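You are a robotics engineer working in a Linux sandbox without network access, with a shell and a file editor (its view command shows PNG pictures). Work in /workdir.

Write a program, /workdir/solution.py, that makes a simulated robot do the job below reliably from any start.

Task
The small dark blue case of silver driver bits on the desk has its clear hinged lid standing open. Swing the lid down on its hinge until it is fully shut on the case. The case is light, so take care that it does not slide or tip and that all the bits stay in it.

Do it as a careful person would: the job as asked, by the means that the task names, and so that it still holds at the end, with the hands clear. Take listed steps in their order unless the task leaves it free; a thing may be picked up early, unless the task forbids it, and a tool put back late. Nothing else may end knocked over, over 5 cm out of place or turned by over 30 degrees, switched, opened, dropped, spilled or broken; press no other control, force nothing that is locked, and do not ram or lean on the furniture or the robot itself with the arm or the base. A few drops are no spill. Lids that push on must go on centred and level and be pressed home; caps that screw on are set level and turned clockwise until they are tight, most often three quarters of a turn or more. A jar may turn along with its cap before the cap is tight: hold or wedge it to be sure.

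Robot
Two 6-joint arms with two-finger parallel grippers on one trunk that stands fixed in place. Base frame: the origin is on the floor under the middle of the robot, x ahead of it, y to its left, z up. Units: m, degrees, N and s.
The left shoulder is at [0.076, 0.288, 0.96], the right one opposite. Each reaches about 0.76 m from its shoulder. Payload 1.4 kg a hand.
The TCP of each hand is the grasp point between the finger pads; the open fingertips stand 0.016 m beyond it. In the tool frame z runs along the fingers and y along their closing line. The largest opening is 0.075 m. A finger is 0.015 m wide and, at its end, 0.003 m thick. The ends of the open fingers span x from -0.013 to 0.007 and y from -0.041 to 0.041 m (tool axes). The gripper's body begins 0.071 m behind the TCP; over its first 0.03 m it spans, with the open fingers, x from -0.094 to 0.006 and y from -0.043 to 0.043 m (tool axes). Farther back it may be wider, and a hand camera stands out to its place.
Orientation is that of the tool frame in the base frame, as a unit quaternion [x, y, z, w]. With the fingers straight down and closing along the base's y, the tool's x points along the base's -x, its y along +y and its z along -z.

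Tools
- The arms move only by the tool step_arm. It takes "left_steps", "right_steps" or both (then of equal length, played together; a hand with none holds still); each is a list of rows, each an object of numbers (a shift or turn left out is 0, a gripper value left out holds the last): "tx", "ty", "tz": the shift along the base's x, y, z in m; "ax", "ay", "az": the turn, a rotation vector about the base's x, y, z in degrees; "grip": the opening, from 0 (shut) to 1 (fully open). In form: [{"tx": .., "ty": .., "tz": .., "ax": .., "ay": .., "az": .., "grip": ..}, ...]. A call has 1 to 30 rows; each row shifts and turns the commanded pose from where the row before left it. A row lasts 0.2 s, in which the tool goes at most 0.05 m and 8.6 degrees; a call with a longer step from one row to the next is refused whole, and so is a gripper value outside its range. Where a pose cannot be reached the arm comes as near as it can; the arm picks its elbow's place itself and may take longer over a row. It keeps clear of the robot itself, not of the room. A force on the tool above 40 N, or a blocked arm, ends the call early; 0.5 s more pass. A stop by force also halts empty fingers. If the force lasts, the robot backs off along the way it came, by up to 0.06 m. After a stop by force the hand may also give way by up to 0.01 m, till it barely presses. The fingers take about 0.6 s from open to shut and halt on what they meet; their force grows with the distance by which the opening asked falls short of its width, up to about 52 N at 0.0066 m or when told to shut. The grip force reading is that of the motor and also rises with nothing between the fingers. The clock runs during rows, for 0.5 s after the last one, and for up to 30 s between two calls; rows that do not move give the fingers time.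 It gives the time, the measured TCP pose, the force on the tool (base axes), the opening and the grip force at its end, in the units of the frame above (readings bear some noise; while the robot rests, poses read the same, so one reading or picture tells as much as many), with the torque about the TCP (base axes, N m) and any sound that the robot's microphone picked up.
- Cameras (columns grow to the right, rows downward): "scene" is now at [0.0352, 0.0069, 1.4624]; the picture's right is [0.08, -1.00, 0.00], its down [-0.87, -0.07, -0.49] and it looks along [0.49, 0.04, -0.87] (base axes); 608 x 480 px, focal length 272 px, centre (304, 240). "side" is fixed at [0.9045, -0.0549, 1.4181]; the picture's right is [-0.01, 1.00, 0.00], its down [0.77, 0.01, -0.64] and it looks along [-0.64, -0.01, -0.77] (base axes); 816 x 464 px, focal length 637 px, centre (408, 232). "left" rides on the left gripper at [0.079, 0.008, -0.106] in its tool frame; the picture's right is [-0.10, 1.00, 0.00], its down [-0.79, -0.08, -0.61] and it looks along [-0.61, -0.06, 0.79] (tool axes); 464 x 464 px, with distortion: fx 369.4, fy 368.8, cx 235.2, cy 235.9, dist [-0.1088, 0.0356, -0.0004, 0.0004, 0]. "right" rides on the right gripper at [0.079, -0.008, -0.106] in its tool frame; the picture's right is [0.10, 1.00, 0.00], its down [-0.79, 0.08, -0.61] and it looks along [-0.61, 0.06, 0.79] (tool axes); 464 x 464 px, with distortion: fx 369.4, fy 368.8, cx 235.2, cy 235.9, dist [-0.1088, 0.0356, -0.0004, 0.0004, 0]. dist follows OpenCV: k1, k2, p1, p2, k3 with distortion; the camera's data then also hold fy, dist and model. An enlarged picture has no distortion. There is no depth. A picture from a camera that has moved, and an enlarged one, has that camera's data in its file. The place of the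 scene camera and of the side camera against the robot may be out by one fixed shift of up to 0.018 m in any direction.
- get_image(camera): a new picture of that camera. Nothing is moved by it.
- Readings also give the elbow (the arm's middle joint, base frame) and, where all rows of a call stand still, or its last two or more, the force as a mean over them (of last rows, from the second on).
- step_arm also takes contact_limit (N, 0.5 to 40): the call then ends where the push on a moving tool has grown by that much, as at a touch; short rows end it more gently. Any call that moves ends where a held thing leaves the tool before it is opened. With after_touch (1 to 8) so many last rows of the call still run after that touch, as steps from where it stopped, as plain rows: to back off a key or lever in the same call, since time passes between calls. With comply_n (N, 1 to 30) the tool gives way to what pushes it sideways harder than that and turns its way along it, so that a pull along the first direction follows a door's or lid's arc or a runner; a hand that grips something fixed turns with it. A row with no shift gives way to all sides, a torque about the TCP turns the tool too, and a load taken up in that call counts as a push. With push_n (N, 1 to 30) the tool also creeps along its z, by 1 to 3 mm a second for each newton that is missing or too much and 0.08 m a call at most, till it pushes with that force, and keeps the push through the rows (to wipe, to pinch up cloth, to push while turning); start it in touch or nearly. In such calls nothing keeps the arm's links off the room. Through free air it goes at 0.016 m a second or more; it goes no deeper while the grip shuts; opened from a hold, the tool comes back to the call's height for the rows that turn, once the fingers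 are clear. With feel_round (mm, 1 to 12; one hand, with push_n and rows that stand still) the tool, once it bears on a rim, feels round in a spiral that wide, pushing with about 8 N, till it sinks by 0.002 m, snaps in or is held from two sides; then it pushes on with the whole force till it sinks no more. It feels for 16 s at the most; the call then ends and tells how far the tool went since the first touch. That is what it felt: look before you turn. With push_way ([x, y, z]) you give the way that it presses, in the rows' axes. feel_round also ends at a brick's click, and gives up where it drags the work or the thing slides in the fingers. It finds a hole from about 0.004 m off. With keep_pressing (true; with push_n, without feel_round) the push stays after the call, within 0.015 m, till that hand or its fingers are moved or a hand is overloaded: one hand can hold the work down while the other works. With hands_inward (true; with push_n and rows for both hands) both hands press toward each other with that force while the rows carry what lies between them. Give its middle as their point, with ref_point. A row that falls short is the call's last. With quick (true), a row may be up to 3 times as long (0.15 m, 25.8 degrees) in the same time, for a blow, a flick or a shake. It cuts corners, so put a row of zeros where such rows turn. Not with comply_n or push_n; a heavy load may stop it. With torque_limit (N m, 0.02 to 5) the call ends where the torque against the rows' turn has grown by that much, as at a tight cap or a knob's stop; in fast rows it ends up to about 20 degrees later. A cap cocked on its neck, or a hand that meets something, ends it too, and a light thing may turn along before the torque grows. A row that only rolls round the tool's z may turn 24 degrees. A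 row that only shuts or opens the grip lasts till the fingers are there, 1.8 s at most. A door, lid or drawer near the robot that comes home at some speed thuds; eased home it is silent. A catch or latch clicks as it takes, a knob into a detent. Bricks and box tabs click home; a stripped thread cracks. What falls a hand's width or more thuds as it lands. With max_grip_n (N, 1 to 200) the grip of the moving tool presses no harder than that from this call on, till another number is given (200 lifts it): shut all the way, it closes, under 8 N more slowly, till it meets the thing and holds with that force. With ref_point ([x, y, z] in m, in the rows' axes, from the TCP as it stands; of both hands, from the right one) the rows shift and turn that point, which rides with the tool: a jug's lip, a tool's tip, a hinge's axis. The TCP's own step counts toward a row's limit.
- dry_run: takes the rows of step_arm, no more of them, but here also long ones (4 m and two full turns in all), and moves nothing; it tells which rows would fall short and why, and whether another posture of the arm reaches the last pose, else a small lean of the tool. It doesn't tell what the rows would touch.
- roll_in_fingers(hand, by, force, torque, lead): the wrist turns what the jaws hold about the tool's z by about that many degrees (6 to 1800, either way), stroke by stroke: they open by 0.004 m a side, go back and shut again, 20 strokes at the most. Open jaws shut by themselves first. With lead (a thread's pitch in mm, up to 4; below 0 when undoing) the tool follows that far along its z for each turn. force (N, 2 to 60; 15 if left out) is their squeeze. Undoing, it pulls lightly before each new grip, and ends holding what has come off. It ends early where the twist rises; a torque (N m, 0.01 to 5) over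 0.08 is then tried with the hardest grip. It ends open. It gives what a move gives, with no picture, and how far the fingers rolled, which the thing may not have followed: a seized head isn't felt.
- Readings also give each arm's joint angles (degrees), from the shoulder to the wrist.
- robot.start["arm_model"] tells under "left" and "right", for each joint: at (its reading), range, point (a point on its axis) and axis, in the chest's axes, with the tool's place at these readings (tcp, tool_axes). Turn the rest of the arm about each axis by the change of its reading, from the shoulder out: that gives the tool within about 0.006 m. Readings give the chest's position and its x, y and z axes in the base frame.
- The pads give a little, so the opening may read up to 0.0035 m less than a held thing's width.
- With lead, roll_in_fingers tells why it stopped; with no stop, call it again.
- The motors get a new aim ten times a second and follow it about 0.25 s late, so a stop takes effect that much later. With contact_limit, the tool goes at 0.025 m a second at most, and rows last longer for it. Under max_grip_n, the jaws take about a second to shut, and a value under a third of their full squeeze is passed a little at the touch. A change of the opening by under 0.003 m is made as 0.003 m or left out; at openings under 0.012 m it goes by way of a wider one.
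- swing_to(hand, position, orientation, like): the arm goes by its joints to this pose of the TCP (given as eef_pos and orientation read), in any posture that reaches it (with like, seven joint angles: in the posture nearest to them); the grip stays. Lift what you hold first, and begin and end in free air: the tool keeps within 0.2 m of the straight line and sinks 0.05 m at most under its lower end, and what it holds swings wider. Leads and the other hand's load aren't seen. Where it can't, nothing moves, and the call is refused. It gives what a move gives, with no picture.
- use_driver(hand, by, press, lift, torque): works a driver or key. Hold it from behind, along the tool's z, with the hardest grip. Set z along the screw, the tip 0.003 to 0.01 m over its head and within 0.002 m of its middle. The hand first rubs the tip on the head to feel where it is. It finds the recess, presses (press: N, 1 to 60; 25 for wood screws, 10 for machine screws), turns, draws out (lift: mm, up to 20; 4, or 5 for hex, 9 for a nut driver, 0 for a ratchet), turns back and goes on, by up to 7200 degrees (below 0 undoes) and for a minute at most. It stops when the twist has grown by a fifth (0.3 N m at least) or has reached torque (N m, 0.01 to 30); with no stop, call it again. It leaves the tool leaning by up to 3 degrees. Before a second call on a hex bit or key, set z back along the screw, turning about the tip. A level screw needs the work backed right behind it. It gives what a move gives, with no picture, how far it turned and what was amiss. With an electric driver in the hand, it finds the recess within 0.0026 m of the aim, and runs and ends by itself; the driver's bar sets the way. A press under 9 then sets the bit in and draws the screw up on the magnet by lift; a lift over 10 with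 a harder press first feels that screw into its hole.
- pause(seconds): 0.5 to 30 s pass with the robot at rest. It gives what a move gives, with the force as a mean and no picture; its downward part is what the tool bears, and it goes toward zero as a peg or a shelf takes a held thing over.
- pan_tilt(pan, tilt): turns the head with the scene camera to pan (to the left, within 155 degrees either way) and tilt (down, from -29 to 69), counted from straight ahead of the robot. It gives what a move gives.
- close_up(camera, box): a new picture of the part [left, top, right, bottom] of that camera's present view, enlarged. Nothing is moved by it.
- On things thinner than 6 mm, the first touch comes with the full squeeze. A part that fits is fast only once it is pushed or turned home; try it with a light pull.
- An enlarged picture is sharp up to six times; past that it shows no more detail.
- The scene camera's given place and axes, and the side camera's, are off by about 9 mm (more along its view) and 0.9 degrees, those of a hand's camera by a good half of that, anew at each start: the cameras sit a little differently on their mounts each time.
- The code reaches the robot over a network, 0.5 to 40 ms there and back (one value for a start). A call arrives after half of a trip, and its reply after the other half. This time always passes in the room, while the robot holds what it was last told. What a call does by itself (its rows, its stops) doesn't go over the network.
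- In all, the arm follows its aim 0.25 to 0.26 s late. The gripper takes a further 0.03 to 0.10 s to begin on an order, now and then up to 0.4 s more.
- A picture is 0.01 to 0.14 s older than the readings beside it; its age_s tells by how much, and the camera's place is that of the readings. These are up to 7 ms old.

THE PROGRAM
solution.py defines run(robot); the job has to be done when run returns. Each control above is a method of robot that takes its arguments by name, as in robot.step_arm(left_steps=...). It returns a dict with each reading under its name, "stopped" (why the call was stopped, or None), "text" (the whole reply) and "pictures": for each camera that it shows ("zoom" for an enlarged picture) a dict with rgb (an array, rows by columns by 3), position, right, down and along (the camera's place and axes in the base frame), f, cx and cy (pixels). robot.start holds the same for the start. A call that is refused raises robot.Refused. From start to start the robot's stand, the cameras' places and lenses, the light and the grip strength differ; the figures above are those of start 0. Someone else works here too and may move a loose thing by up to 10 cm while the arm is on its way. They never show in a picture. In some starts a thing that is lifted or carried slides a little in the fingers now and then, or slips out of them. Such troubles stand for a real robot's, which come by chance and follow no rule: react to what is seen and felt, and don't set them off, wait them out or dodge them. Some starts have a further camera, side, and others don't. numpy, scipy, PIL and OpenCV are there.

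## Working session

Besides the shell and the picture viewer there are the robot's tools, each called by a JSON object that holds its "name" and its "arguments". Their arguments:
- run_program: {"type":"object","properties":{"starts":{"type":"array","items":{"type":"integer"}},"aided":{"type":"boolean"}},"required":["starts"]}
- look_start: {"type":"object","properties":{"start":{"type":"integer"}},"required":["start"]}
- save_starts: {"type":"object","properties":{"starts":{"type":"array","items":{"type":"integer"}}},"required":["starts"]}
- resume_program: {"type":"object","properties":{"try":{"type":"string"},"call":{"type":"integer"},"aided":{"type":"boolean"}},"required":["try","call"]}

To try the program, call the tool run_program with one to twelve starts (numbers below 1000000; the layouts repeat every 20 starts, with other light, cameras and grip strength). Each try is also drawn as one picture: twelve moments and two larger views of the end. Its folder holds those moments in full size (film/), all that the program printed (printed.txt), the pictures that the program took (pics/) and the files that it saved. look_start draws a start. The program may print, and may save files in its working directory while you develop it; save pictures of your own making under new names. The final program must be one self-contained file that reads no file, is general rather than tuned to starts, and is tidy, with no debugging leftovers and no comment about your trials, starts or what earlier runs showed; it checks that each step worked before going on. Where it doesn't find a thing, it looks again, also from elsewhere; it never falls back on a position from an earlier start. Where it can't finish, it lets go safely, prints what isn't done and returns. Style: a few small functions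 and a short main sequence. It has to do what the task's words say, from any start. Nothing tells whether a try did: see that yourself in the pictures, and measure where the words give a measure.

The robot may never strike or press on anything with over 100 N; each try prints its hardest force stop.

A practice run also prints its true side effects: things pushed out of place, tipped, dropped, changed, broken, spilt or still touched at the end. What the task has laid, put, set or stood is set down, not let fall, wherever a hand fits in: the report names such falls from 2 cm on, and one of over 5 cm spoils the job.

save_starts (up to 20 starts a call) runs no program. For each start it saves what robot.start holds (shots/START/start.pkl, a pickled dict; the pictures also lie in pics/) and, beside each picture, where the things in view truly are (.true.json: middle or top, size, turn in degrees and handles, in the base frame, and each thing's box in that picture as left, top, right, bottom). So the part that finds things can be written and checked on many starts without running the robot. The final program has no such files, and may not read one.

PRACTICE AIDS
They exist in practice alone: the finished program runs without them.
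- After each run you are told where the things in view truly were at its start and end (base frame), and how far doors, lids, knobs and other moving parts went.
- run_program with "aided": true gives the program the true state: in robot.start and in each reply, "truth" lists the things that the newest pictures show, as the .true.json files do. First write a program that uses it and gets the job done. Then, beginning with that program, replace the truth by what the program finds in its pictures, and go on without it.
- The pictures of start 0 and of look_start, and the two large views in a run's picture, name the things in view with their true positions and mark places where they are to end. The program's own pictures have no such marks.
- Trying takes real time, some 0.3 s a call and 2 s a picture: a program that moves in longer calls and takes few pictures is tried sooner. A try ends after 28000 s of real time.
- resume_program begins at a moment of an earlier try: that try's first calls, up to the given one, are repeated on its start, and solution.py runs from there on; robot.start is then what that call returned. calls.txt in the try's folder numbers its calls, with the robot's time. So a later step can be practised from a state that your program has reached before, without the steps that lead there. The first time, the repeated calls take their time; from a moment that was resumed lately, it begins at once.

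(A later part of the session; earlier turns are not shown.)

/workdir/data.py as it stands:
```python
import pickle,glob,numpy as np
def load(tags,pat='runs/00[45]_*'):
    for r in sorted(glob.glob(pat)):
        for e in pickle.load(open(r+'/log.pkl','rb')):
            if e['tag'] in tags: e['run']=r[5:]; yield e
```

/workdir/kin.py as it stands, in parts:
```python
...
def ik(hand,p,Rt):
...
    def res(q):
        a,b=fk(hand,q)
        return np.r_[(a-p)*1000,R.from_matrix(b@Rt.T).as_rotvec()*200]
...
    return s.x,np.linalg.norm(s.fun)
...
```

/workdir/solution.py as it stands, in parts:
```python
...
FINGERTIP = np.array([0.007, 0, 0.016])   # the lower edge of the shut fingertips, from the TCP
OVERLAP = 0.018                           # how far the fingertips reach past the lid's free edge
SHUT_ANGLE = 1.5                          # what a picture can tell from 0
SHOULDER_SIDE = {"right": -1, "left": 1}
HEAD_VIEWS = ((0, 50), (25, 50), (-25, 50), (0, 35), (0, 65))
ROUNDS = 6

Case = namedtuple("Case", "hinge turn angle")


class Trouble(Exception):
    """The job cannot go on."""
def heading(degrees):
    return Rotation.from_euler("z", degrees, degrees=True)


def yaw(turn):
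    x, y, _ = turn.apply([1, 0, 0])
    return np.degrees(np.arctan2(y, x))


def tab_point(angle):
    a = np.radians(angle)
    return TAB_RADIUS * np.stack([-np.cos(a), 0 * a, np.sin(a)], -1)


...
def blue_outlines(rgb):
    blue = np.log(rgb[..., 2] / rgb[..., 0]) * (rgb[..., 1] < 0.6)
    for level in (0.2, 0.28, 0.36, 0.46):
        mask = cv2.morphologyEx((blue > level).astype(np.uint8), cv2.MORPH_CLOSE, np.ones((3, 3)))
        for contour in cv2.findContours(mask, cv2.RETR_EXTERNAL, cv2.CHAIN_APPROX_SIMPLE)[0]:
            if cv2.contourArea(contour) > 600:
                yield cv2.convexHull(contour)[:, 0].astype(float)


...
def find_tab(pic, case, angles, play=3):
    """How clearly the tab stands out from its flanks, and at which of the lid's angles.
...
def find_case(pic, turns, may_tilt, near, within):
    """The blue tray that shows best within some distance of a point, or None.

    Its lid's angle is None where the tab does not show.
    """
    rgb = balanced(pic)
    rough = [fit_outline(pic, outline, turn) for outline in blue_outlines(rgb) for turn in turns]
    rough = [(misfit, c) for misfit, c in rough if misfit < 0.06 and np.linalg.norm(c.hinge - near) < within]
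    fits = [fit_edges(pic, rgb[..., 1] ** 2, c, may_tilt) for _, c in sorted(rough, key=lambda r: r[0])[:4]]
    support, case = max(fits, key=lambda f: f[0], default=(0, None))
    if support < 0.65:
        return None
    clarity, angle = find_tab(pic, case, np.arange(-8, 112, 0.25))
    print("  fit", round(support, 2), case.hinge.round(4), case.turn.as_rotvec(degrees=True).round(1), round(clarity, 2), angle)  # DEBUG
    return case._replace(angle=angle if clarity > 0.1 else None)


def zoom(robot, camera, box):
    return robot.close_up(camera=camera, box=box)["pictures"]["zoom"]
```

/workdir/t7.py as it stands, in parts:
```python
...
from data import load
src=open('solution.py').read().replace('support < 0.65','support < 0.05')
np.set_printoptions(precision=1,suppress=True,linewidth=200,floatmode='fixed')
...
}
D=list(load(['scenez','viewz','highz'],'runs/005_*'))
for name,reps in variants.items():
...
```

```bash
cd /workdir && python3 - <<'E'
import pickle
for s in range(20):
    d=pickle.load(open(f'shots/{s}/start.pkl','rb'))
    print(s,{k:(v['rgb'].shape[:2],round(v['f'])) for k,v in d['pictures'].items()},d['head pan, tilt'],d['left_eef_pos'],d['right_eef_pos'],d['chest position'])
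E
cat kin.py | head -60
```

```text
0 {'scene': ((480, 608), 272), 'right': ((464, 464), 369), 'left': ((464, 464), 369), 'side': ((464, 816), 637)} [4.8, 60.4] [0.3238, 0.0819, 0.9573] [0.304, -0.1388, 0.9562] [0.0, 0.0001, 0.96]
1 {'scene': ((480, 608), 247), 'right': ((464, 464), 369), 'left': ((464, 464), 369), 'side': ((464, 816), 637)} [5.1, 50.0] [0.3362, 0.2044, 0.9557] [0.2517, -0.1023, 1.0215] [0.0, 0.0002, 0.9599]
2 {'scene': ((480, 608), 236), 'right': ((464, 464), 369), 'left': ((464, 464), 369), 'side': ((464, 816), 637)} [15.5, 53.0] [0.3006, 0.1467, 1.0246] [0.3486, -0.1845, 0.9557] [-0.0001, -0.0002, 0.9597]
3 {'scene': ((480, 608), 241), 'right': ((464, 464), 369), 'left': ((464, 464), 369), 'side': ((464, 816), 637)} [-12.7, 38.1] [0.253, 0.0971, 1.0206] [0.3118, -0.1166, 0.9812] [0.0002, 0.0, 0.9601]
4 {'scene': ((480, 608), 266), 'right': ((464, 464), 369), 'left': ((464, 464), 369), 'side': ((464, 816), 637)} [-4.4, 40.5] [0.3122, 0.1177, 0.992] [0.3803, -0.2069, 0.9558] [-0.0, 0.0001, 0.96]
5 {'scene': ((480, 608), 280), 'right': ((464, 464), 369), 'left': ((464, 464), 369), 'side': ((464, 816), 637)} [13.2, 55.4] [0.3042, 0.1359, 0.9558] [0.3181, -0.1, 0.957] [-0.0001, -0.0001, 0.96]
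6 {'scene': ((480, 608), 270), 'right': ((464, 464), 369), 'left': ((464, 464), 369), 'side': ((464, 816), 637)} [-8.6, 48.5] [0.3063, 0.1302, 0.9802] [0.3529, -0.1739, 0.9559] [0.0001, 0.0, 0.9601]
7 {'scene': ((480, 608), 277), 'right': ((464, 464), 369), 'left': ((464, 464), 369), 'side': ((464, 816), 637)} [11.8, 50.5] [0.3128, 0.1151, 0.9559] [0.35, -0.1832, 0.9561] [-0.0, -0.0001, 0.9601]
8 {'scene': ((480, 608), 243), 'right': ((464, 464), 369), 'left': ((464, 464), 369), 'side': ((464, 816), 637)} [-4.1, 49.6] [0.2597, 0.0814, 1.0028] [0.3419, -0.196, 0.9557] [-0.0001, -0.0002, 0.96]
9 {'scene': ((480, 608), 286), 'right': ((464, 464), 369), 'left': ((464, 464), 369), 'side': ((464, 816), 637)} [3.8, 50.4] [0.3786, 0.2159, 0.9562] [0.3178, -0.1015, 0.9566] [-0.0, -0.0, 0.9599]
10 {'scene': ((480, 608), 271), 'right': ((464, 464), 369), 'left': ((464, 464), 369), 'side': ((464, 816), 637)} [7.9, 41.8] [0.3071, 0.1269, 0.9995] [0.3446, -0.1928, 0.9559] [-0.0, 0.0001, 0.96]
11 {'scene': ((480, 608), 249), 'right': ((464, 464), 369), 'left': ((464, 464), 369), 'side': ((464, 816), 637)} [7.2, 45.1] [0.2529, 0.099, 1.022] [0.3094, -0.1236, 0.9996] [0.0002, 0.0002, 0.96]
12 {'scene': ((480, 608), 237), 'right': ((464, 464), 369), 'left': ((464, 464), 369), 'side': ((464, 816), 637)} [12.3, 55.1] [0.3046, 0.1363, 0.9557] [0.3188, -0.0945, 0.9564] [-0.0, -0.0002, 0.96]
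13 {'scene': ((480, 608), 241), 'right': ((464, 464), 369), 'left': ((464, 464), 369), 'side': ((464, 816), 637)} [1.9, 61.2] [0.3054, 0.1362, 0.9559] [0.2966, -0.1524, 0.9826] [0.0001, -0.0, 0.96]
14 {'scene': ((480, 608), 298), 'right': ((464, 464), 369), 'left': ((464, 464), 369), 'side': ((464, 816), 637)} [14.4, 50.0] [0.3097, 0.1227, 0.9824] [0.3436, -0.1944, 0.9561] [0.0, 0.0001, 0.96]
15 {'scene': ((480, 608), 294), 'right': ((464, 464), 369), 'left': ((464, 464), 369), 'side': ((464, 816), 637)} [-14.3, 62.7] [0.3146, 0.1063, 0.9801] [0.3061, -0.1306, 0.9559] [0.0001, -0.0001, 0.9599]
16 {'scene': ((480, 608), 295), 'right': ((464, 464), 369), 'left': ((464, 464), 369), 'side': ((464, 816), 637)} [0.1, 53.9] [0.3072, 0.1339, 0.9564] [0.2975, -0.1505, 0.9836] [0.0, 0.0002, 0.9599]
17 {'scene': ((480, 608), 242), 'right': ((464, 464), 369), 'left': ((464, 464), 369), 'side': ((464, 816), 637)} [2.9, 45.1] [0.3095, 0.1229, 1.0064] [0.3108, -0.1189, 0.9556] [0.0001, 0.0001, 0.9599]
18 {'scene': ((480, 608), 308), 'right': ((464, 464), 369), 'left': ((464, 464), 369), 'side': ((464, 816), 637)} [7.0, 45.8] [0.3106, 0.1203, 0.9562] [0.3113, -0.1168, 0.956] [-0.0001, 0.0001, 0.96]
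19 {'scene': ((480, 608), 244), 'right': ((464, 464), 369), 'left': ((464, 464), 369), 'side': ((464, 816), 637)} [-15.4, 42.6] [0.3046, 0.139, 0.956] [0.285, -0.1709, 1.0201] [-0.0, 0.0, 0.9599]
import pickle,numpy as np
from scipy.spatial.transform import Rotation as R
from scipy.optimize import least_squares
d=pickle.load(open('/workdir/shots/0/start.pkl','rb'))
def fk(hand,q,pts=False):
    m=d['arm_model'][hand]
    Rm=np.eye(3);t=np.zeros(3);P=[]
    for i in range(7):
        a=np.array(m['axis'][i]);p=np.array(m['point'][i])
        P.append(Rm@p+t+[0,0,.96])
        if not a.any(): continue
        r=R.from_rotvec(a/np.linalg.norm(a)*np.radians(q[i]-m['at'][i])).as_matrix()
        t=t+Rm@(p-r@p);Rm=Rm@r
    out=Rm@m['tcp']+t+[0,0,.96],Rm@np.array(m['tool_axes']).T
    return out+(P,) if pts else out
def ik(hand,p,Rt):
    m=d['arm_model'][hand];rg=np.array(m['range']);rg[2]=[-100,100]
    def res(q):
        a,b=fk(hand,q)
        return np.r_[(a-p)*1000,R.from_matrix(b@Rt.T).as_rotvec()*200]
    s=least_squares(res,m['at'],bounds=rg.T,max_nfev=300)
    return s.x,np.linalg.norm(s.fun)
def tool(yaw,th):
    y,t=np.radians([yaw,th]);f=np.array([np.cos(y),np.sin(y),0]);l=np.array([-f[1],f[0],0]);u=np.array([0,0,1.])
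    z=f*np.sin(t)-u*np.cos(t)
    return np.c_[np.cross(l,z),l,z]
if __name__=='__main__':
    np.set_printoptions(precision=1,suppress=True)
    print(fk('right',[25.2, 51.7, 0.0, 39.5, 86.9, 89.8, 16.8])[0]*1000)
    for piv in([.64,-.06,.772],[.64,-.01,.772],[.59,.04,.772],[.59,-.01,.772],[.54,-.06,.772],[.72,-.01,.772]):
      for hand in ('right','left'):
        for name,off in(('above',[-.01,0,.095]),('edge',[-.02,0,.073]),('shut',[-.06,0,.012])):
            ok=[]
            for th in range(10,85,5):
                Rt=tool(14,th);p=np.array(piv)+R.from_euler('z',14,degrees=True).apply(off)
                q,e=ik(hand,p,Rt)
                if e<.5: ok.append((th,q))
            print(piv,hand,name,[o[0] for o in ok],ok[0][1] if ok else '')
```

```bash
cd /workdir && python3 - <<'E'
s=open('solution.py').read()
s=s.replace('rgb[..., 1] ** 2','rgb[..., 0]').replace('support < 0.65','support < 0.8')
s=s.replace('''OVERLAP = 0.018                           # how far the fingertips reach past the lid's free edge
SHUT_ANGLE = 1.5                          # what a picture can tell from 0
SHOULDER_SIDE = {"right": -1, "left": 1}
HEAD_VIEWS = ((0, 50), (25, 50), (-25, 50), (0, 35), (0, 65))
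ROUNDS = 6
''','''OVERLAP = 0.020                           # how far the fingertips reach past the lid's free edge
SHUT_ANGLE = 1.0                          # the least angle that a picture tells from 0
EASE_ANGLE = 25                           # from here on the lid is eased down by feel
PARK = {"right": (0.28, -0.27, 0.99), "left": (0.28, 0.27, 0.99)}
HEAD_VIEWS = ((0, 50), (20, 50), (-20, 50), (0, 38), (0, 62))   # pan, tilt
ROUNDS = 6
''')
s=s.replace('''Case = namedtuple("Case", "hinge turn angle")
''','''Case = namedtuple("Case", "hinge turn angle")
Pose = namedtuple("Pose", "place turn")
''')
s=s.replace('''def yaw(turn):
    x, y, _ = turn.apply([1, 0, 0])
    return np.degrees(np.arctan2(y, x))


''','')
s+='''

# ---------------------------------------------------------------- moving

class Arm:
    """One arm: the pose it was last told (aim) and the pose its motors read (at)."""

    def __init__(self, robot, hand):
        self.robot, self.hand = robot, hand
        self.aim = self.at = self.reading(robot.start)
        self.skew = None    # how the hand's camera sees level things turned
        self.stretch = 0    # further lean that the hand needs to reach over the lid

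    def reading(self, reply):
        return Pose(np.array(reply[self.hand + "_eef_pos"]), Rotation.from_quat(reply[self.hand + "_orientation"]))

    def rows(self, poses, shift, turn):
        """Rows that lead through the poses in steps of at most `shift` m and `turn` degrees."""
        rows = []
        for a, b in zip([self.aim, *poses], poses):
            d, w = b.place - a.place, (b.turn * a.turn.inv()).as_rotvec(degrees=True)
            n = int(np.ceil(max(np.linalg.norm(d) / shift, np.linalg.norm(w) / turn, 1)))
            rows += [dict(zip(("tx", "ty", "tz", "ax", "ay", "az"), (np.r_[d, w] / n).tolist()))] * n
        return rows

    def reaches(self, poses):
        reply = self.robot.dry_run(**{self.hand + "_steps": self.rows(poses, 1, 180)})
        return "would fall short" not in reply["text"]

    def move(self, *poses, shift=0.025, grip=None):
        rows = self.rows(poses, shift, 5)
        if grip is not None:
            rows[0] = dict(rows[0], grip=grip)
        for first in range(0, len(rows), 30):
            reply = self.robot.step_arm(**{self.hand + "_steps": rows[first:first + 30]})
            self.at = self.reading(reply)
            print("  t", reply["time_s"], poses[-1].place.round(4), ((self.at.place - poses[-1].place) * 1000).round(1), reply[self.hand + "_force"], reply.get("heard") or "")  # DEBUG
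            if reply["stopped"] or "out of reach" in reply["text"]:
                self.aim = self.at
                raise Trouble(f"the {self.hand} arm stopped short ({reply['stopped'] or 'out of reach'})")
        self.aim = poses[-1]

    def park(self):
        """Up, back toward the robot, then aside: clear of the desk and of the head's view."""
        (x, y, _), (back, side, high) = self.aim.place, PARK[self.hand]
        down = leaning(0)
        self.move(Pose(np.array([x, y, high]), self.aim.turn),
                  Pose(np.array([back, y, high]), down), Pose(np.array([back, side, high]), down))


def leaning(lean):
    """The tool's turn with the fingers leaning forward from straight down."""
    return Rotation.from_euler("y", 180 - lean, degrees=True)


def tip_pose(case, tip, lean):
    """The pose that puts the fingertips at a point of the case's frame."""
    turn = case.turn * leaning(lean)
    return Pose(case.hinge + case.turn.apply(tip) - turn.apply(FINGERTIP), turn)


def view_pose(case):
    return tip_pose(case, (-0.15, 0, 0.13), 30)


def way_in(arm, case):
    """From the parking place sideways, then straight toward the case."""
    view, (back, _, high) = view_pose(case), PARK[arm.hand]
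    return Pose(np.array([back, view.place[1], high]), case.turn * leaning(10)), view


def lean_at(arm, angle):
    return 45 + arm.stretch * np.sin(np.radians(max(angle, 0)))


def hover_pose(arm, case):
    return tip_pose(case, tab_point(case.angle) + (0, 0, 0.037), lean_at(arm, case.angle))


def push_pose(arm, case, angle):
    """The fingers' back on the lid's edge while the lid is steep, then their tips on its top."""
    lean = lean_at(arm, angle)
    slope = np.radians(max(lean, 90 - angle))
    return tip_pose(case, tab_point(angle) + OVERLAP * np.array([np.sin(slope), 0, -np.cos(slope)]), lean)


def swing_path(arm, case):
    """From clear behind the lid along its arc, down to where it is eased shut."""
    start = max(case.angle + 18, EASE_ANGLE)
    angles = np.linspace(start, EASE_ANGLE, 1 + int(np.ceil((start - EASE_ANGLE) / 4)))
    return [push_pose(arm, case, angle) for angle in angles]


# ---------------------------------------------------------------- the steps

def survey(robot):
    """Find the case with the head's camera, looking round if need be."""
    chest = np.array(robot.start["chest position"])
    for pan, tilt in HEAD_VIEWS:
        robot.pan_tilt(pan=pan, tilt=tilt)
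        pic = zoom(robot, "scene", [204, 161, 404, 319])
        case = find_case(pic, [heading(a) for a in (-60, 0, 60)], False, chest, 1.0)
        if case is not None:
            return case
    raise Trouble("the case was not found")


def choose_arm(arms, case):
    """The first arm that can do the whole swing, with some reach to spare."""
    farther = Case(case.hinge + case.turn.apply([0.015, 0, 0]), case.turn, case.angle or 90)
    for arm, arm.stretch in itertools.product(arms, (0, 10, 20)):
        path = [*way_in(arm, farther), hover_pose(arm, farther), *swing_path(arm, farther)[::3]]
        if arm.reaches(path + [push_pose(arm, farther, 0)]):
            return arm
    raise Trouble("the case is out of reach")


def inspect(arm, case):
    """Measure the case's place and the lid's angle with the hand's camera; None if it is not there.

    The case stands level, so any tilt in the picture is the hand's own, and is taken out.
    """
    pic = zoom(arm.robot, arm.hand, [42, 0, 422, 380])
    first = arm.skew is None
    seen = find_case(pic, [case.turn if first else arm.skew * case.turn], first, case.hinge, 0.15)
    if seen is None or seen.angle is None or (seen.turn * case.turn.inv()).magnitude() > np.radians(12):
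        return None
    arm.skew = seen.turn * case.turn.inv()
    return Case(arm.at.place + arm.skew.inv().apply(seen.hinge - arm.at.place), case.turn, seen.angle)


def reach_over(arm, case):
    """Bring the shut fingers over the lid's edge, and tell whether its tab is still under them."""
    arm.move(hover_pose(arm, case), grip=0)
    pic = zoom(arm.robot, arm.hand, [82, 0, 382, 300])
    seen = Case(arm.at.place + arm.skew.apply(case.hinge - arm.at.place), arm.skew * case.turn, None)
    clarity, angle = find_tab(pic, seen, case.angle + np.arange(-14, 14, 0.25), play=15)
    print("  hover", round(clarity, 2), angle)  # DEBUG
    return clarity > 0.1 and abs(angle - case.angle) < 9


def ease_shut(arm, case):
    """Lower the fingertips on the lid by small steps, till they no longer follow."""
    step = case.turn.apply([-0.001, 0, -0.003])
    heights = [arm.at.place[2]]
    for _ in range(20):
        arm.move(arm.aim._replace(place=arm.aim.place + step), shift=0.0011)
        heights.append(arm.at.place[2])
        print("    fell", round((heights[-2] - heights[-1]) * 1000, 1))  # DEBUG
        if len(heights) > 3 and heights[-3] - heights[-1] < 0.001 and arm.at.place[2] - arm.aim.place[2] > 0.009:
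            break


def lift_off(arm, case):
    """Leave the lid upward and go back to the viewing place, with the fingers open again."""
    arm.move(arm.aim._replace(place=arm.aim.place + case.turn.apply([0.008, 0, 0.055])))
    arm.move(view_pose(case), grip=1)


def shut_lid(robot, arms):
    case = None
    for _ in range(ROUNDS):
        if case is None:
            for arm in arms:
                arm.park()
            case = survey(robot)
            arm = choose_arm(arms, case)
            arm.skew = None
            arm.move(*way_in(arm, case), grip=1)
        case = inspect(arm, case)
        if case is None:
            continue
        if case.angle < SHUT_ANGLE:
            return
        if reach_over(arm, case):
            arm.move(*swing_path(arm, case), shift=0.006)
            ease_shut(arm, case)
            lift_off(arm, case)
        else:
            arm.move(view_pose(case), grip=1)
    raise Trouble("the lid was not seen shut")


def run(robot):
    arms = [Arm(robot, hand) for hand in PARK]
    try:
        shut_lid(robot, arms)
        print("The lid is shut.")
    except (Trouble, robot.Refused) as trouble:
        print("Not done: the lid is not known to be shut;", trouble)
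    for arm in arms:
        try:
            arm.park()
        except (Trouble, robot.Refused) as trouble:
            print("Not done: an arm is not parked;", trouble)
'''
open('solution.py','w').write(s)
E
python3 -c "import solution"
```

```text
(no output)
```

{"name": "run_program", "arguments": {"starts": [20,21]}}

```text
start 20: the program ran to its end; ended at 41 s after 28 calls; force stops 0; side effects: none; picture: runs/006_start20/film.png
truly, at the start (base frame, m): driver bit case lid middle [0.631, -0.062, 0.808], turned to 75.0 degrees (shut 0.0, open 100.0); purple cordless drill chuck middle [0.548, -0.387, 0.943], turned to -0.0 degrees (shut 0.0, open 360.0); size ten driver bit middle [0.615, -0.116, 0.756], turned 13.0 degrees; size seven driver bit middle [0.607, -0.085, 0.756], turned 13.0 degrees; size eight driver bit middle [0.612, -0.095, 0.756], turned 14.0 degrees; size nine driver bit middle [0.616, -0.105, 0.756], turned 15.0 degrees; size five driver bit middle [0.604, -0.063, 0.756], turned 14.0 degrees; size four driver bit middle [0.599, -0.053, 0.756], turned 13.0 degrees; size six driver bit middle [0.608, -0.073, 0.756], turned 15.0 degrees; driver bit case middle [0.605, -0.068, 0.76], turned -76.0 degrees; black tape roll middle [0.614, -0.286, 0.765], turned 180.0 degrees; size three driver bit middle [0.6, -0.041, 0.756], turned 15.0 degrees; size two driver bit middle [0.596, -0.031, 0.756], turned 14.0 degrees; size one driver bit middle [0.591, -0.021, 0.756], turned 13.0 degrees; purple cordless drill middle [0.555, -0.472, 0.883], turned -175.0 degrees; heat shrink sleeve middle [0.553, 0.063, 0.752], turned -114.0 degrees
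truly, at the end (base frame, m): driver bit case lid middle [0.605, -0.068, 0.772], turned to -0.0 degrees (shut 0.0, open 100.0); purple cordless drill chuck middle [0.548, -0.387, 0.943], turned to -0.0 degrees (shut 0.0, open 360.0); purple cordless drill middle [0.555, -0.472, 0.883], turned -175.0 degrees; black storage tote middle [0.6, 0.345, 0.835], turned -177.0 degrees; heat shrink sleeve middle [0.545, 0.133, 0.752], turned -88.0 degrees; handset cord middle [0.446, 0.619, 0.947]; telephone one key middle [0.552, 0.542, 1.085], slid to -0.0 (shut 0.0, open 0.003); heat shrink sleeve middle [0.565, 0.136, 0.752], turned -92.0 degrees; steel drive cage middle [0.6, 0.345, 0.774], turned -175.0 degrees; drill battery pack middle [0.555, -0.469, 0.772], turned -175.0 degrees; black tape roll middle [0.614, -0.286, 0.765], turned 180.0 degrees; heat shrink sleeve middle [0.585, 0.139, 0.752], turned -96.0 degrees; telephone five key middle [0.58, 0.542, 1.059], slid to -0.0 (shut 0.0, open 0.003); telephone two key middle [0.58, 0.542, 1.085], slid to -0.0 (shut 0.0, open 0.003); heat shrink sleeve middle [0.553, 0.063, 0.752], turned -114.0 degrees; heat shrink sleeve middle [0.605, 0.142, 0.752], turned -100.0 degrees
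truly, parts that move: driver bit case lid turns from 0 (shut) to 100 (open) degrees: 75 at the start, -0 to 75 on the way, -0 at the end; purple cordless drill chuck turns from 0 (shut) to 360 (open) degrees: -0 at the start, -0 to -0 on the way, -0 at the end; telephone one key slides from 0 (shut) to 3 (open) mm: -0 at the start, -0 to -0 on the way, -0 at the end; telephone five key slides from 0 (shut) to 3 (open) mm: -0 at the start, -0 to -0 on the way, -0 at the end; telephone two key slides from 0 (shut) to 3 (open) mm: -0 at the start, -0 to -0 on the way, -0 at the end
  t 2.5 [ 0.28 -0.27  0.99] [1.1 1.7 0.2] [2.3, 1.8, 0.2] 
  t 5.3 [0.28 0.27 0.99] [ 0.4  0.3 -0.9] [3.3, -1.4, 1.9] 
  fit 1.0 [ 0.6263 -0.0828  0.7505] [ 0.  0. 14.] 0.59 77.5
  t 10.4 [ 0.4789 -0.1196  0.8978] [-3.9  1.1  0.2] [-7.5, -4.4, -0.9] 
  fit 1.0 [ 0.6421 -0.0593  0.7766] [ 3.   0.8 12.5] 1.29 74.75
  t 12.3 [ 0.6174 -0.0672  0.903 ] [-2.3  3.9  5. ] [-10.0, -4.8, -1.0] 
  hover 1.31 72.25
  t 18.5 [ 0.5879 -0.0746  0.8166] [-0.7 -2.5 -6.7] [6.1, 1.9, -1.6] 
  t 19.6 [ 0.5869 -0.0748  0.8136] [-0.2 -2.  -5.2] [3.6, 2.1, -1.1] 
    fell 1.5
  t 20.7 [ 0.586  -0.0751  0.8106] [-0.3 -1.7 -4. ] [4.6, 0.9, -0.4] 
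    fell 1.8
  t 21.9 [ 0.585  -0.0753  0.8076] [-0.3 -2.1 -3.6] [5.2, 1.3, -0.2] 
    fell 2.6
  t 23.0 [ 0.584  -0.0755  0.8046] [ 0.4 -1.8 -1.4] [4.1, 0.6, -1.1] 
    fell 0.8
  t 24.1 [ 0.583  -0.0758  0.8016] [ 1.5 -0.8  0.9] [2.7, 0.6, -0.8] 
    fell 0.7
  t 25.2 [ 0.5821 -0.076   0.7986] [ 1.6 -0.4  2.3] [3.1, 0.4, 0.3] 
    fell 1.6
  t 26.3 [ 0.5811 -0.0763  0.7956] [ 1.4 -0.7  2.8] [3.0, 0.6, -0.5] 
    fell 2.5
  t 27.4 [ 0.5801 -0.0765  0.7926] [ 2.1 -0.6  4.5] [2.0, 1.0, 1.3] 
    fell 1.3
  t 28.5 [ 0.5792 -0.0768  0.7896] [ 3.2 -0.2  7.1] [1.2, 0.8, 1.2] 
    fell 0.4
  t 29.6 [ 0.5782 -0.077   0.7866] [ 3.5 -0.3  8.4] [-0.3, 0.0, 1.8] 
    fell 1.7
  t 30.8 [ 0.5772 -0.0772  0.7836] [4.2 0.1 9.7] [2.1, 0.3, 2.4] 
    fell 1.7
  t 31.9 [ 0.5763 -0.0775  0.7806] [ 6.1  0.7 12.9] [1.6, 0.3, 2.2] 
    fell -0.2
  t 33.0 [ 0.5753 -0.0777  0.7776] [ 8.4  1.5 15.2] [-1.4, -0.3, 2.8] 
    fell 0.7
  t 34.1 [ 0.583  -0.0758  0.8326] [ -1.7  -2.4 -10.1] [0.4, -0.5, -2.4] 
  t 35.8 [ 0.4955 -0.0977  0.9243] [ 0.1 -4.8 -6.8] [4.4, 1.6, -2.9] 
  fit 1.0 [ 0.6389 -0.0552  0.7787] [ 3.   0.8 12.6] 0.3 0.0
The lid is shut.
  t 40.3 [ 0.28 -0.27  0.99] [ 2.5 -0.9 -0.2] [1.1, 0.5, 0.2] 
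  t 41.5 [0.28 0.27 0.99] [-0.7  0.8 -1.7] [2.4, -0.8, 0.6]

start 21: the program ran to its end; ended at 45 s after 31 calls; force stops 0; side effects: none; picture: runs/006_start21/film.png
truly, at the start (base frame, m): driver bit case lid middle [0.581, 0.038, 0.808], turned to 75.0 degrees (shut 0.0, open 100.0); purple cordless drill chuck middle [0.498, -0.287, 0.943], turned to -0.0 degrees (shut 0.0, open 360.0); heat shrink sleeve middle [0.503, 0.163, 0.752], turned -114.0 degrees; purple cordless drill trigger middle [0.504, -0.354, 0.901], slid to -0.0 (shut 0.0, open 0.008); heat shrink sleeve middle [0.495, 0.233, 0.752], turned -88.0 degrees; heat shrink sleeve middle [0.523, 0.166, 0.752], turned -118.0 degrees; purple cordless drill direction switch middle [0.507, -0.394, 0.975], turned to 20.0 degrees (shut -20.0, open 20.0); heat shrink sleeve middle [0.515, 0.236, 0.752], turned -92.0 degrees; purple cordless drill middle [0.505, -0.372, 0.883], turned -175.0 degrees; size one driver bit middle [0.541, 0.079, 0.756], turned 13.0 degrees; heat shrink sleeve middle [0.543, 0.169, 0.752], turned -122.0 degrees; size two driver bit middle [0.546, 0.069, 0.756], turned 14.0 degrees; size three driver bit middle [0.55, 0.059, 0.756], turned 15.0 degrees; heat shrink sleeve middle [0.535, 0.239, 0.752], turned -96.0 degrees; size four driver bit middle [0.549, 0.047, 0.756], turned 13.0 degrees; heat shrink sleeve middle [0.563, 0.172, 0.752], turned -126.0 degrees
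truly, at the end (base frame, m): driver bit case lid middle [0.554, 0.032, 0.772], turned to -0.0 degrees (shut 0.0, open 100.0); purple cordless drill chuck middle [0.498, -0.287, 0.943], turned to -0.0 degrees (shut 0.0, open 360.0); purple cordless drill trigger middle [0.504, -0.354, 0.901], slid to -0.0 (shut 0.0, open 0.008); purple cordless drill direction switch middle [0.507, -0.394, 0.975], turned to 20.0 degrees (shut -20.0, open 20.0); purple cordless drill middle [0.505, -0.372, 0.883], turned -175.0 degrees; heat shrink sleeve middle [0.495, 0.233, 0.752], turned -88.0 degrees; drill battery pack middle [0.505, -0.369, 0.772], turned -175.0 degrees; heat shrink sleeve middle [0.515, 0.236, 0.752], turned -92.0 degrees; heat shrink sleeve middle [0.503, 0.163, 0.752], turned -114.0 degrees; heat shrink sleeve middle [0.535, 0.239, 0.752], turned -96.0 degrees; heat shrink sleeve middle [0.523, 0.166, 0.752], turned -118.0 degrees; heat shrink sleeve middle [0.555, 0.242, 0.752], turned -100.0 degrees; black storage tote middle [0.55, 0.445, 0.835], turned -177.0 degrees; heat shrink sleeve middle [0.543, 0.169, 0.752], turned -122.0 degrees; black tape roll middle [0.564, -0.186, 0.765], turned 180.0 degrees; heat shrink sleeve middle [0.575, 0.245, 0.752], turned -104.0 degrees
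truly, parts that move: driver bit case lid turns from 0 (shut) to 100 (open) degrees: 75 at the start, -0 to 75 on the way, -0 at the end; purple cordless drill chuck turns from 0 (shut) to 360 (open) degrees: -0 at the start, -0 to -0 on the way, -0 at the end; purple cordless drill trigger slides from 0 (shut) to 8 (open) mm: -0 at the start, -0 to -0 on the way, -0 at the end; purple cordless drill direction switch turns from -20 (shut) to 20 (open) degrees: 20 at the start, 20 to 20 on the way, 20 at the end
  t 2.4 [ 0.28 -0.27  0.99] [-0.2 -0.2 -1.2] [3.0, 1.8, 1.0] 
  t 4.5 [0.28 0.27 0.99] [ 2.1 -2.1 -0.5] [3.1, -1.7, 1.9] 
  fit 1.0 [0.6019 0.0477 0.754 ] [ 0.   0.  14.2] 0.56 76.25
  t 10.5 [0.4546 0.0104 0.9014] [-3.9  1.   4.6] [-5.5, -3.6, -0.4] 
  fit 1.0 [0.5847 0.048  0.7786] [ 0.9  1.2 15.1] 1.23 75.0
  t 12.3 [0.5605 0.037  0.9061] [-3.6  2.2  5.7] [-7.9, -5.4, 0.1] 
  hover 1.37 68.25
  t 18.5 [0.5321 0.0298 0.8204] [ 1.9 -1.9 -2.3] [1.5, 2.2, -1.3] 
  t 19.6 [0.5312 0.0296 0.8174] [ 2.3 -0.9  0.3] [3.6, 1.7, 0.7] 
    fell 0.4
  t 20.8 [0.5302 0.0293 0.8144] [ 2.7 -0.7  2.1] [2.3, 1.5, -0.2] 
    fell 1.2
  t 21.9 [0.5292 0.0291 0.8114] [ 2.6 -0.7  3.5] [2.5, 2.4, 0.9] 
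    fell 1.6
  t 23.0 [0.5283 0.0289 0.8084] [ 3.3 -0.2  5.6] [0.8, -0.3, 1.6] 
    fell 0.9
  t 24.2 [0.5273 0.0286 0.8054] [3.1 0.2 6.6] [-1.1, -1.5, 2.2] 
    fell 2.0
  t 25.3 [0.5263 0.0284 0.8024] [4.2 0.8 9.1] [0.2, -0.3, 3.2] 
    fell 0.5
  t 26.4 [0.5253 0.0281 0.7994] [3.9 0.3 9.3] [0.7, -0.3, 1.7] 
    fell 2.8
  t 27.6 [0.5244 0.0279 0.7964] [3.9 0.2 9.1] [0.0, -0.1, 1.5] 
    fell 3.2
  t 28.7 [0.5234 0.0276 0.7934] [4.1 0.8 9.5] [3.0, 1.9, 0.7] 
    fell 2.6
  t 29.8 [0.5224 0.0274 0.7904] [3.8 0.6 8.3] [1.0, 0.2, 1.5] 
    fell 4.2
  t 31.0 [0.5215 0.0271 0.7874] [4.2 0.4 8.8] [0.3, -0.7, 2.3] 
    fell 2.5
  t 32.1 [0.5205 0.0269 0.7844] [4.7 0.1 9.2] [0.0, 0.0, 2.0] 
    fell 2.6
  t 33.2 [0.5195 0.0266 0.7814] [ 5.8  1.7 11.1] [-1.9, -3.6, 2.7] 
    fell 1.1
  t 34.4 [0.5186 0.0264 0.7784] [ 7.7  3.5 14. ] [-0.4, -0.7, 4.4] 
    fell 0.1
  t 35.5 [0.5176 0.0262 0.7754] [ 9.3  4.9 16.8] [0.0, -0.3, 3.3] 
    fell 0.2
  t 36.6 [0.5253 0.0281 0.8304] [-2.1 -3.6 -9.3] [2.9, 1.4, -3.7] 
  t 38.4 [0.4409 0.0067 0.9286] [  2.4  -4.7 -11.4] [-2.6, -3.2, -3.0] 
  fit 1.0 [0.5791 0.0514 0.7808] [ 0.9  1.2 15.2] 0.28 0.0
The lid is shut.
  t 43.5 [ 0.28 -0.27  0.99] [ 2.4  0.3 -0.4] [2.9, 1.7, 2.7] 
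  t 44.6 [0.28 0.27 0.99] [ 1.  -1.2 -1.3] [1.9, -0.3, 0.4]
```

View /workdir/runs/006_start21/film.png

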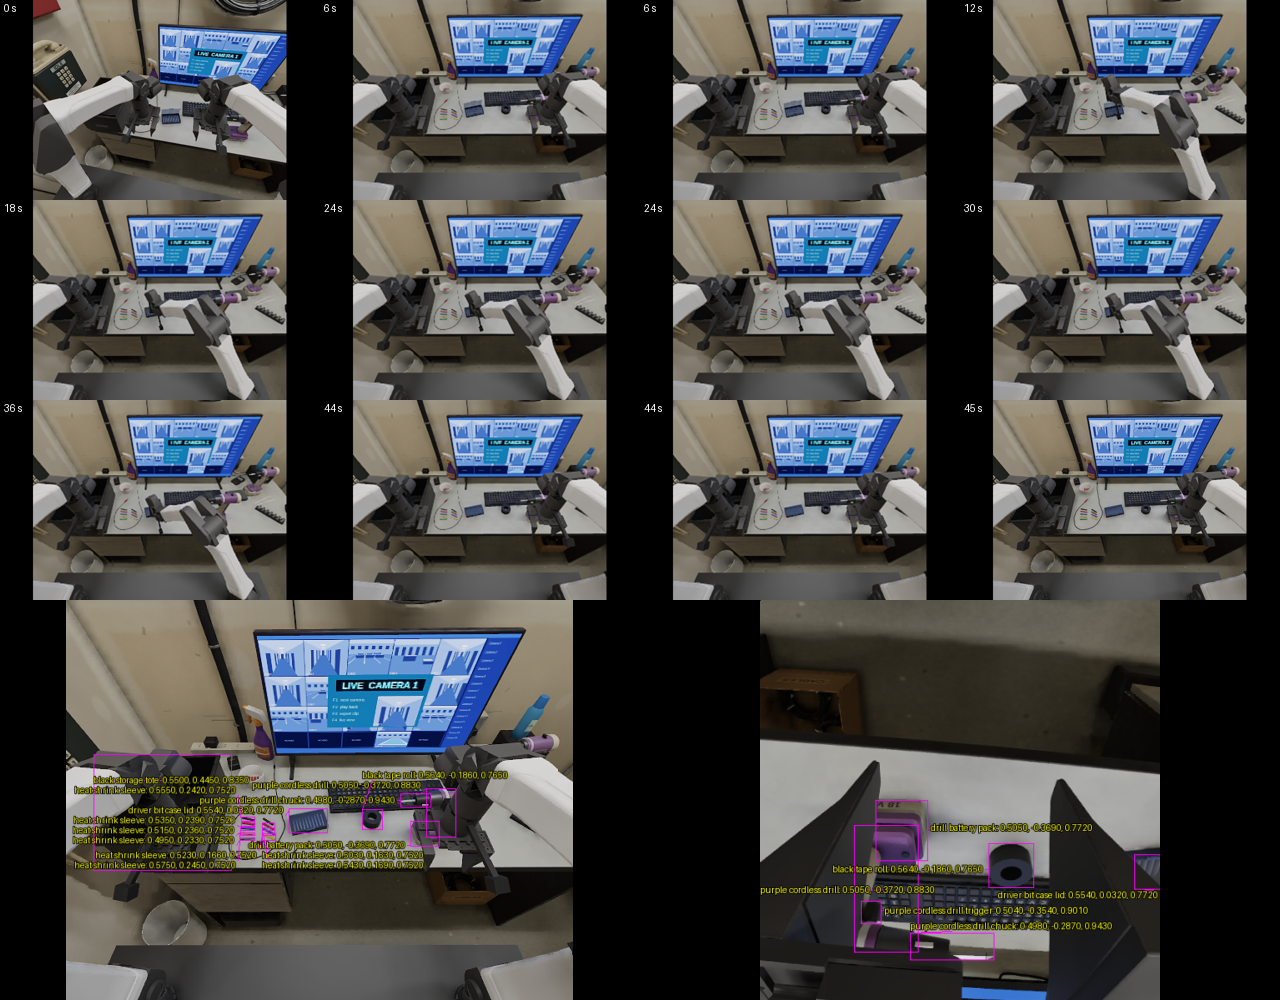

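```bash
cd /workdir && cat > t8.py <<'E'
from solution import *
from data import load
import solution,re
solution.print=lambda *a:None
np.set_printoptions(precision=1,suppress=True,linewidth=200,floatmode='fixed')
for e in load(['scenez','viewz','hover'],'runs/005_*'):
    pic=e['pic'];a,piv,ax=e['truth'];tcp=np.array(e['o']['right_eef_pos'])
    if e['tag']=='scenez':
        head=find_case(pic,[heading(y) for y in (-60,0,60)],False,np.array([0,0,.96]),1.0);continue
    if e['tag']=='viewz':
        c=find_case(pic,[head.turn],True,head.hinge,.15)
        E=c.turn*head.turn.inv();lev=tcp+E.inv().apply(c.hinge-tcp);continue
    seen=Case(tcp+E.apply(lev-tcp),E*head.turn,None)
    cl,ang=find_tab(pic,seen,np.arange(a-14,a+14,.25),15)
    L=[l for l in open('runs/'+e['run']+'/printed.txt') if l.startswith('t ') and '(-0.0,' in l.replace('(0.0,','(-0.0,')][:2]
    zs=[]
    for l in L:
        v=re.findall(r'\[([^\]]*)\]',l);zs.append(float(v[0].split()[2])+float(v[1].split()[2]))
    err=(zs[1]-lev[2]-0.0163-.002)*1000
    print(e['run'],'shut height - predicted %.1f'%err,'hover dev %.1f'%(ang-c.angle),'residual %.1f'%(err-(ang-c.angle)))
E
python3 t8.py
```

```text
005_start11 shut height - predicted 1.0 hover dev -3.5 residual 4.5
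005_start2 shut height - predicted 1.5 hover dev -0.8 residual 2.2
005_start4 shut height - predicted -2.5 hover dev 1.0 residual -3.5
005_start5 shut height - predicted 39.0 hover dev 0.5 residual 38.5
005_start7 shut height - predicted 2.9 hover dev 2.2 residual 0.6
005_start8 shut height - predicted -8.2 hover dev -4.8 residual -3.5
```

```bash
cd /workdir && cat > t9.py <<'E'
import kin,numpy as np
from solution import *
from multiprocessing import Pool
def f(a):
    x,y,hand=a
    c=Case(np.array([x,y,.775]),heading(14),75);out=[]
    for name,tip in (('view',(-.15,0,.13)),('hover',(-.02,0,.11)),('behind',(.025,0,.062)),('mid',(-.03,0,.04)),('press',(-.06,0,-.02))):
        ok=[]
        for lean in (25,30,35,40,45,50,55,60,65,70,75):
            p=tip_pose(c,tip,lean)
            if kin.ik(hand,p.place,p.turn.as_matrix())[1]<.5: ok.append(lean);break
        out.append('%s %s'%(name,ok[0] if ok else '--'))
    return '%.2f %5.2f %-5s '%a+'  '.join(out)
A=[(x,y,h) for x,y in ((.49,0),(.64,-.01),(.64,-.16),(.59,.14),(.64,.09),(.68,-.01),(.71,.06),(.70,-.01),(.72,-.01),(.74,-.01),(.74,-.06)) for h in ('right','left')]
print('\n'.join(Pool(4).map(f,A)))
E
time python3 t9.py
```

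```text
0.49  0.00 right view 25  hover 25  behind 25  mid 25  press 25
0.49  0.00 left  view 25  hover 25  behind 25  mid 25  press 25
0.64 -0.01 right view 25  hover 40  behind 50  mid 35  press 25
0.64 -0.01 left  view 35  hover 55  behind 60  mid 50  press 40
0.64 -0.16 right view 25  hover 30  behind 35  mid 25  press 25
0.64 -0.16 left  view --  hover --  behind --  mid --  press --
0.59  0.14 right view 30  hover 55  behind 60  mid 50  press 40
0.59  0.14 left  view 25  hover 25  behind 30  mid 25  press 25
0.64  0.09 right view 30  hover 55  behind 65  mid 50  press 40
0.64  0.09 left  view 25  hover 40  behind 45  mid 30  press 25
0.68 -0.01 right view 25  hover 50  behind 55  mid 45  press 35
0.68 -0.01 left  view 45  hover 65  behind 70  mid 60  press 50
0.71  0.06 right view 35  hover 65  behind --  mid 60  press 50
0.71  0.06 left  view 35  hover 60  behind 70  mid 55  press 45
0.70 -0.01 right view 25  hover 55  behind 60  mid 45  press 40
0.70 -0.01 left  view 50  hover 70  behind --  mid 65  press 55
0.72 -0.01 right view 30  hover 55  behind 70  mid 50  press 45
0.72 -0.01 left  view 55  hover 75  behind --  mid 70  press 65
0.74 -0.01 right view 35  hover 60  behind 75  mid 55  press 50
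0.74 -0.01 left  view 60  hover --  behind --  mid --  press 70
0.74 -0.06 right view 30  hover 55  behind 70  mid 50  press 40
0.74 -0.06 left  view 70  hover --  behind --  mid --  press --
real	0m7.347s
user	0m14.337s
sys	0m0.087s
```

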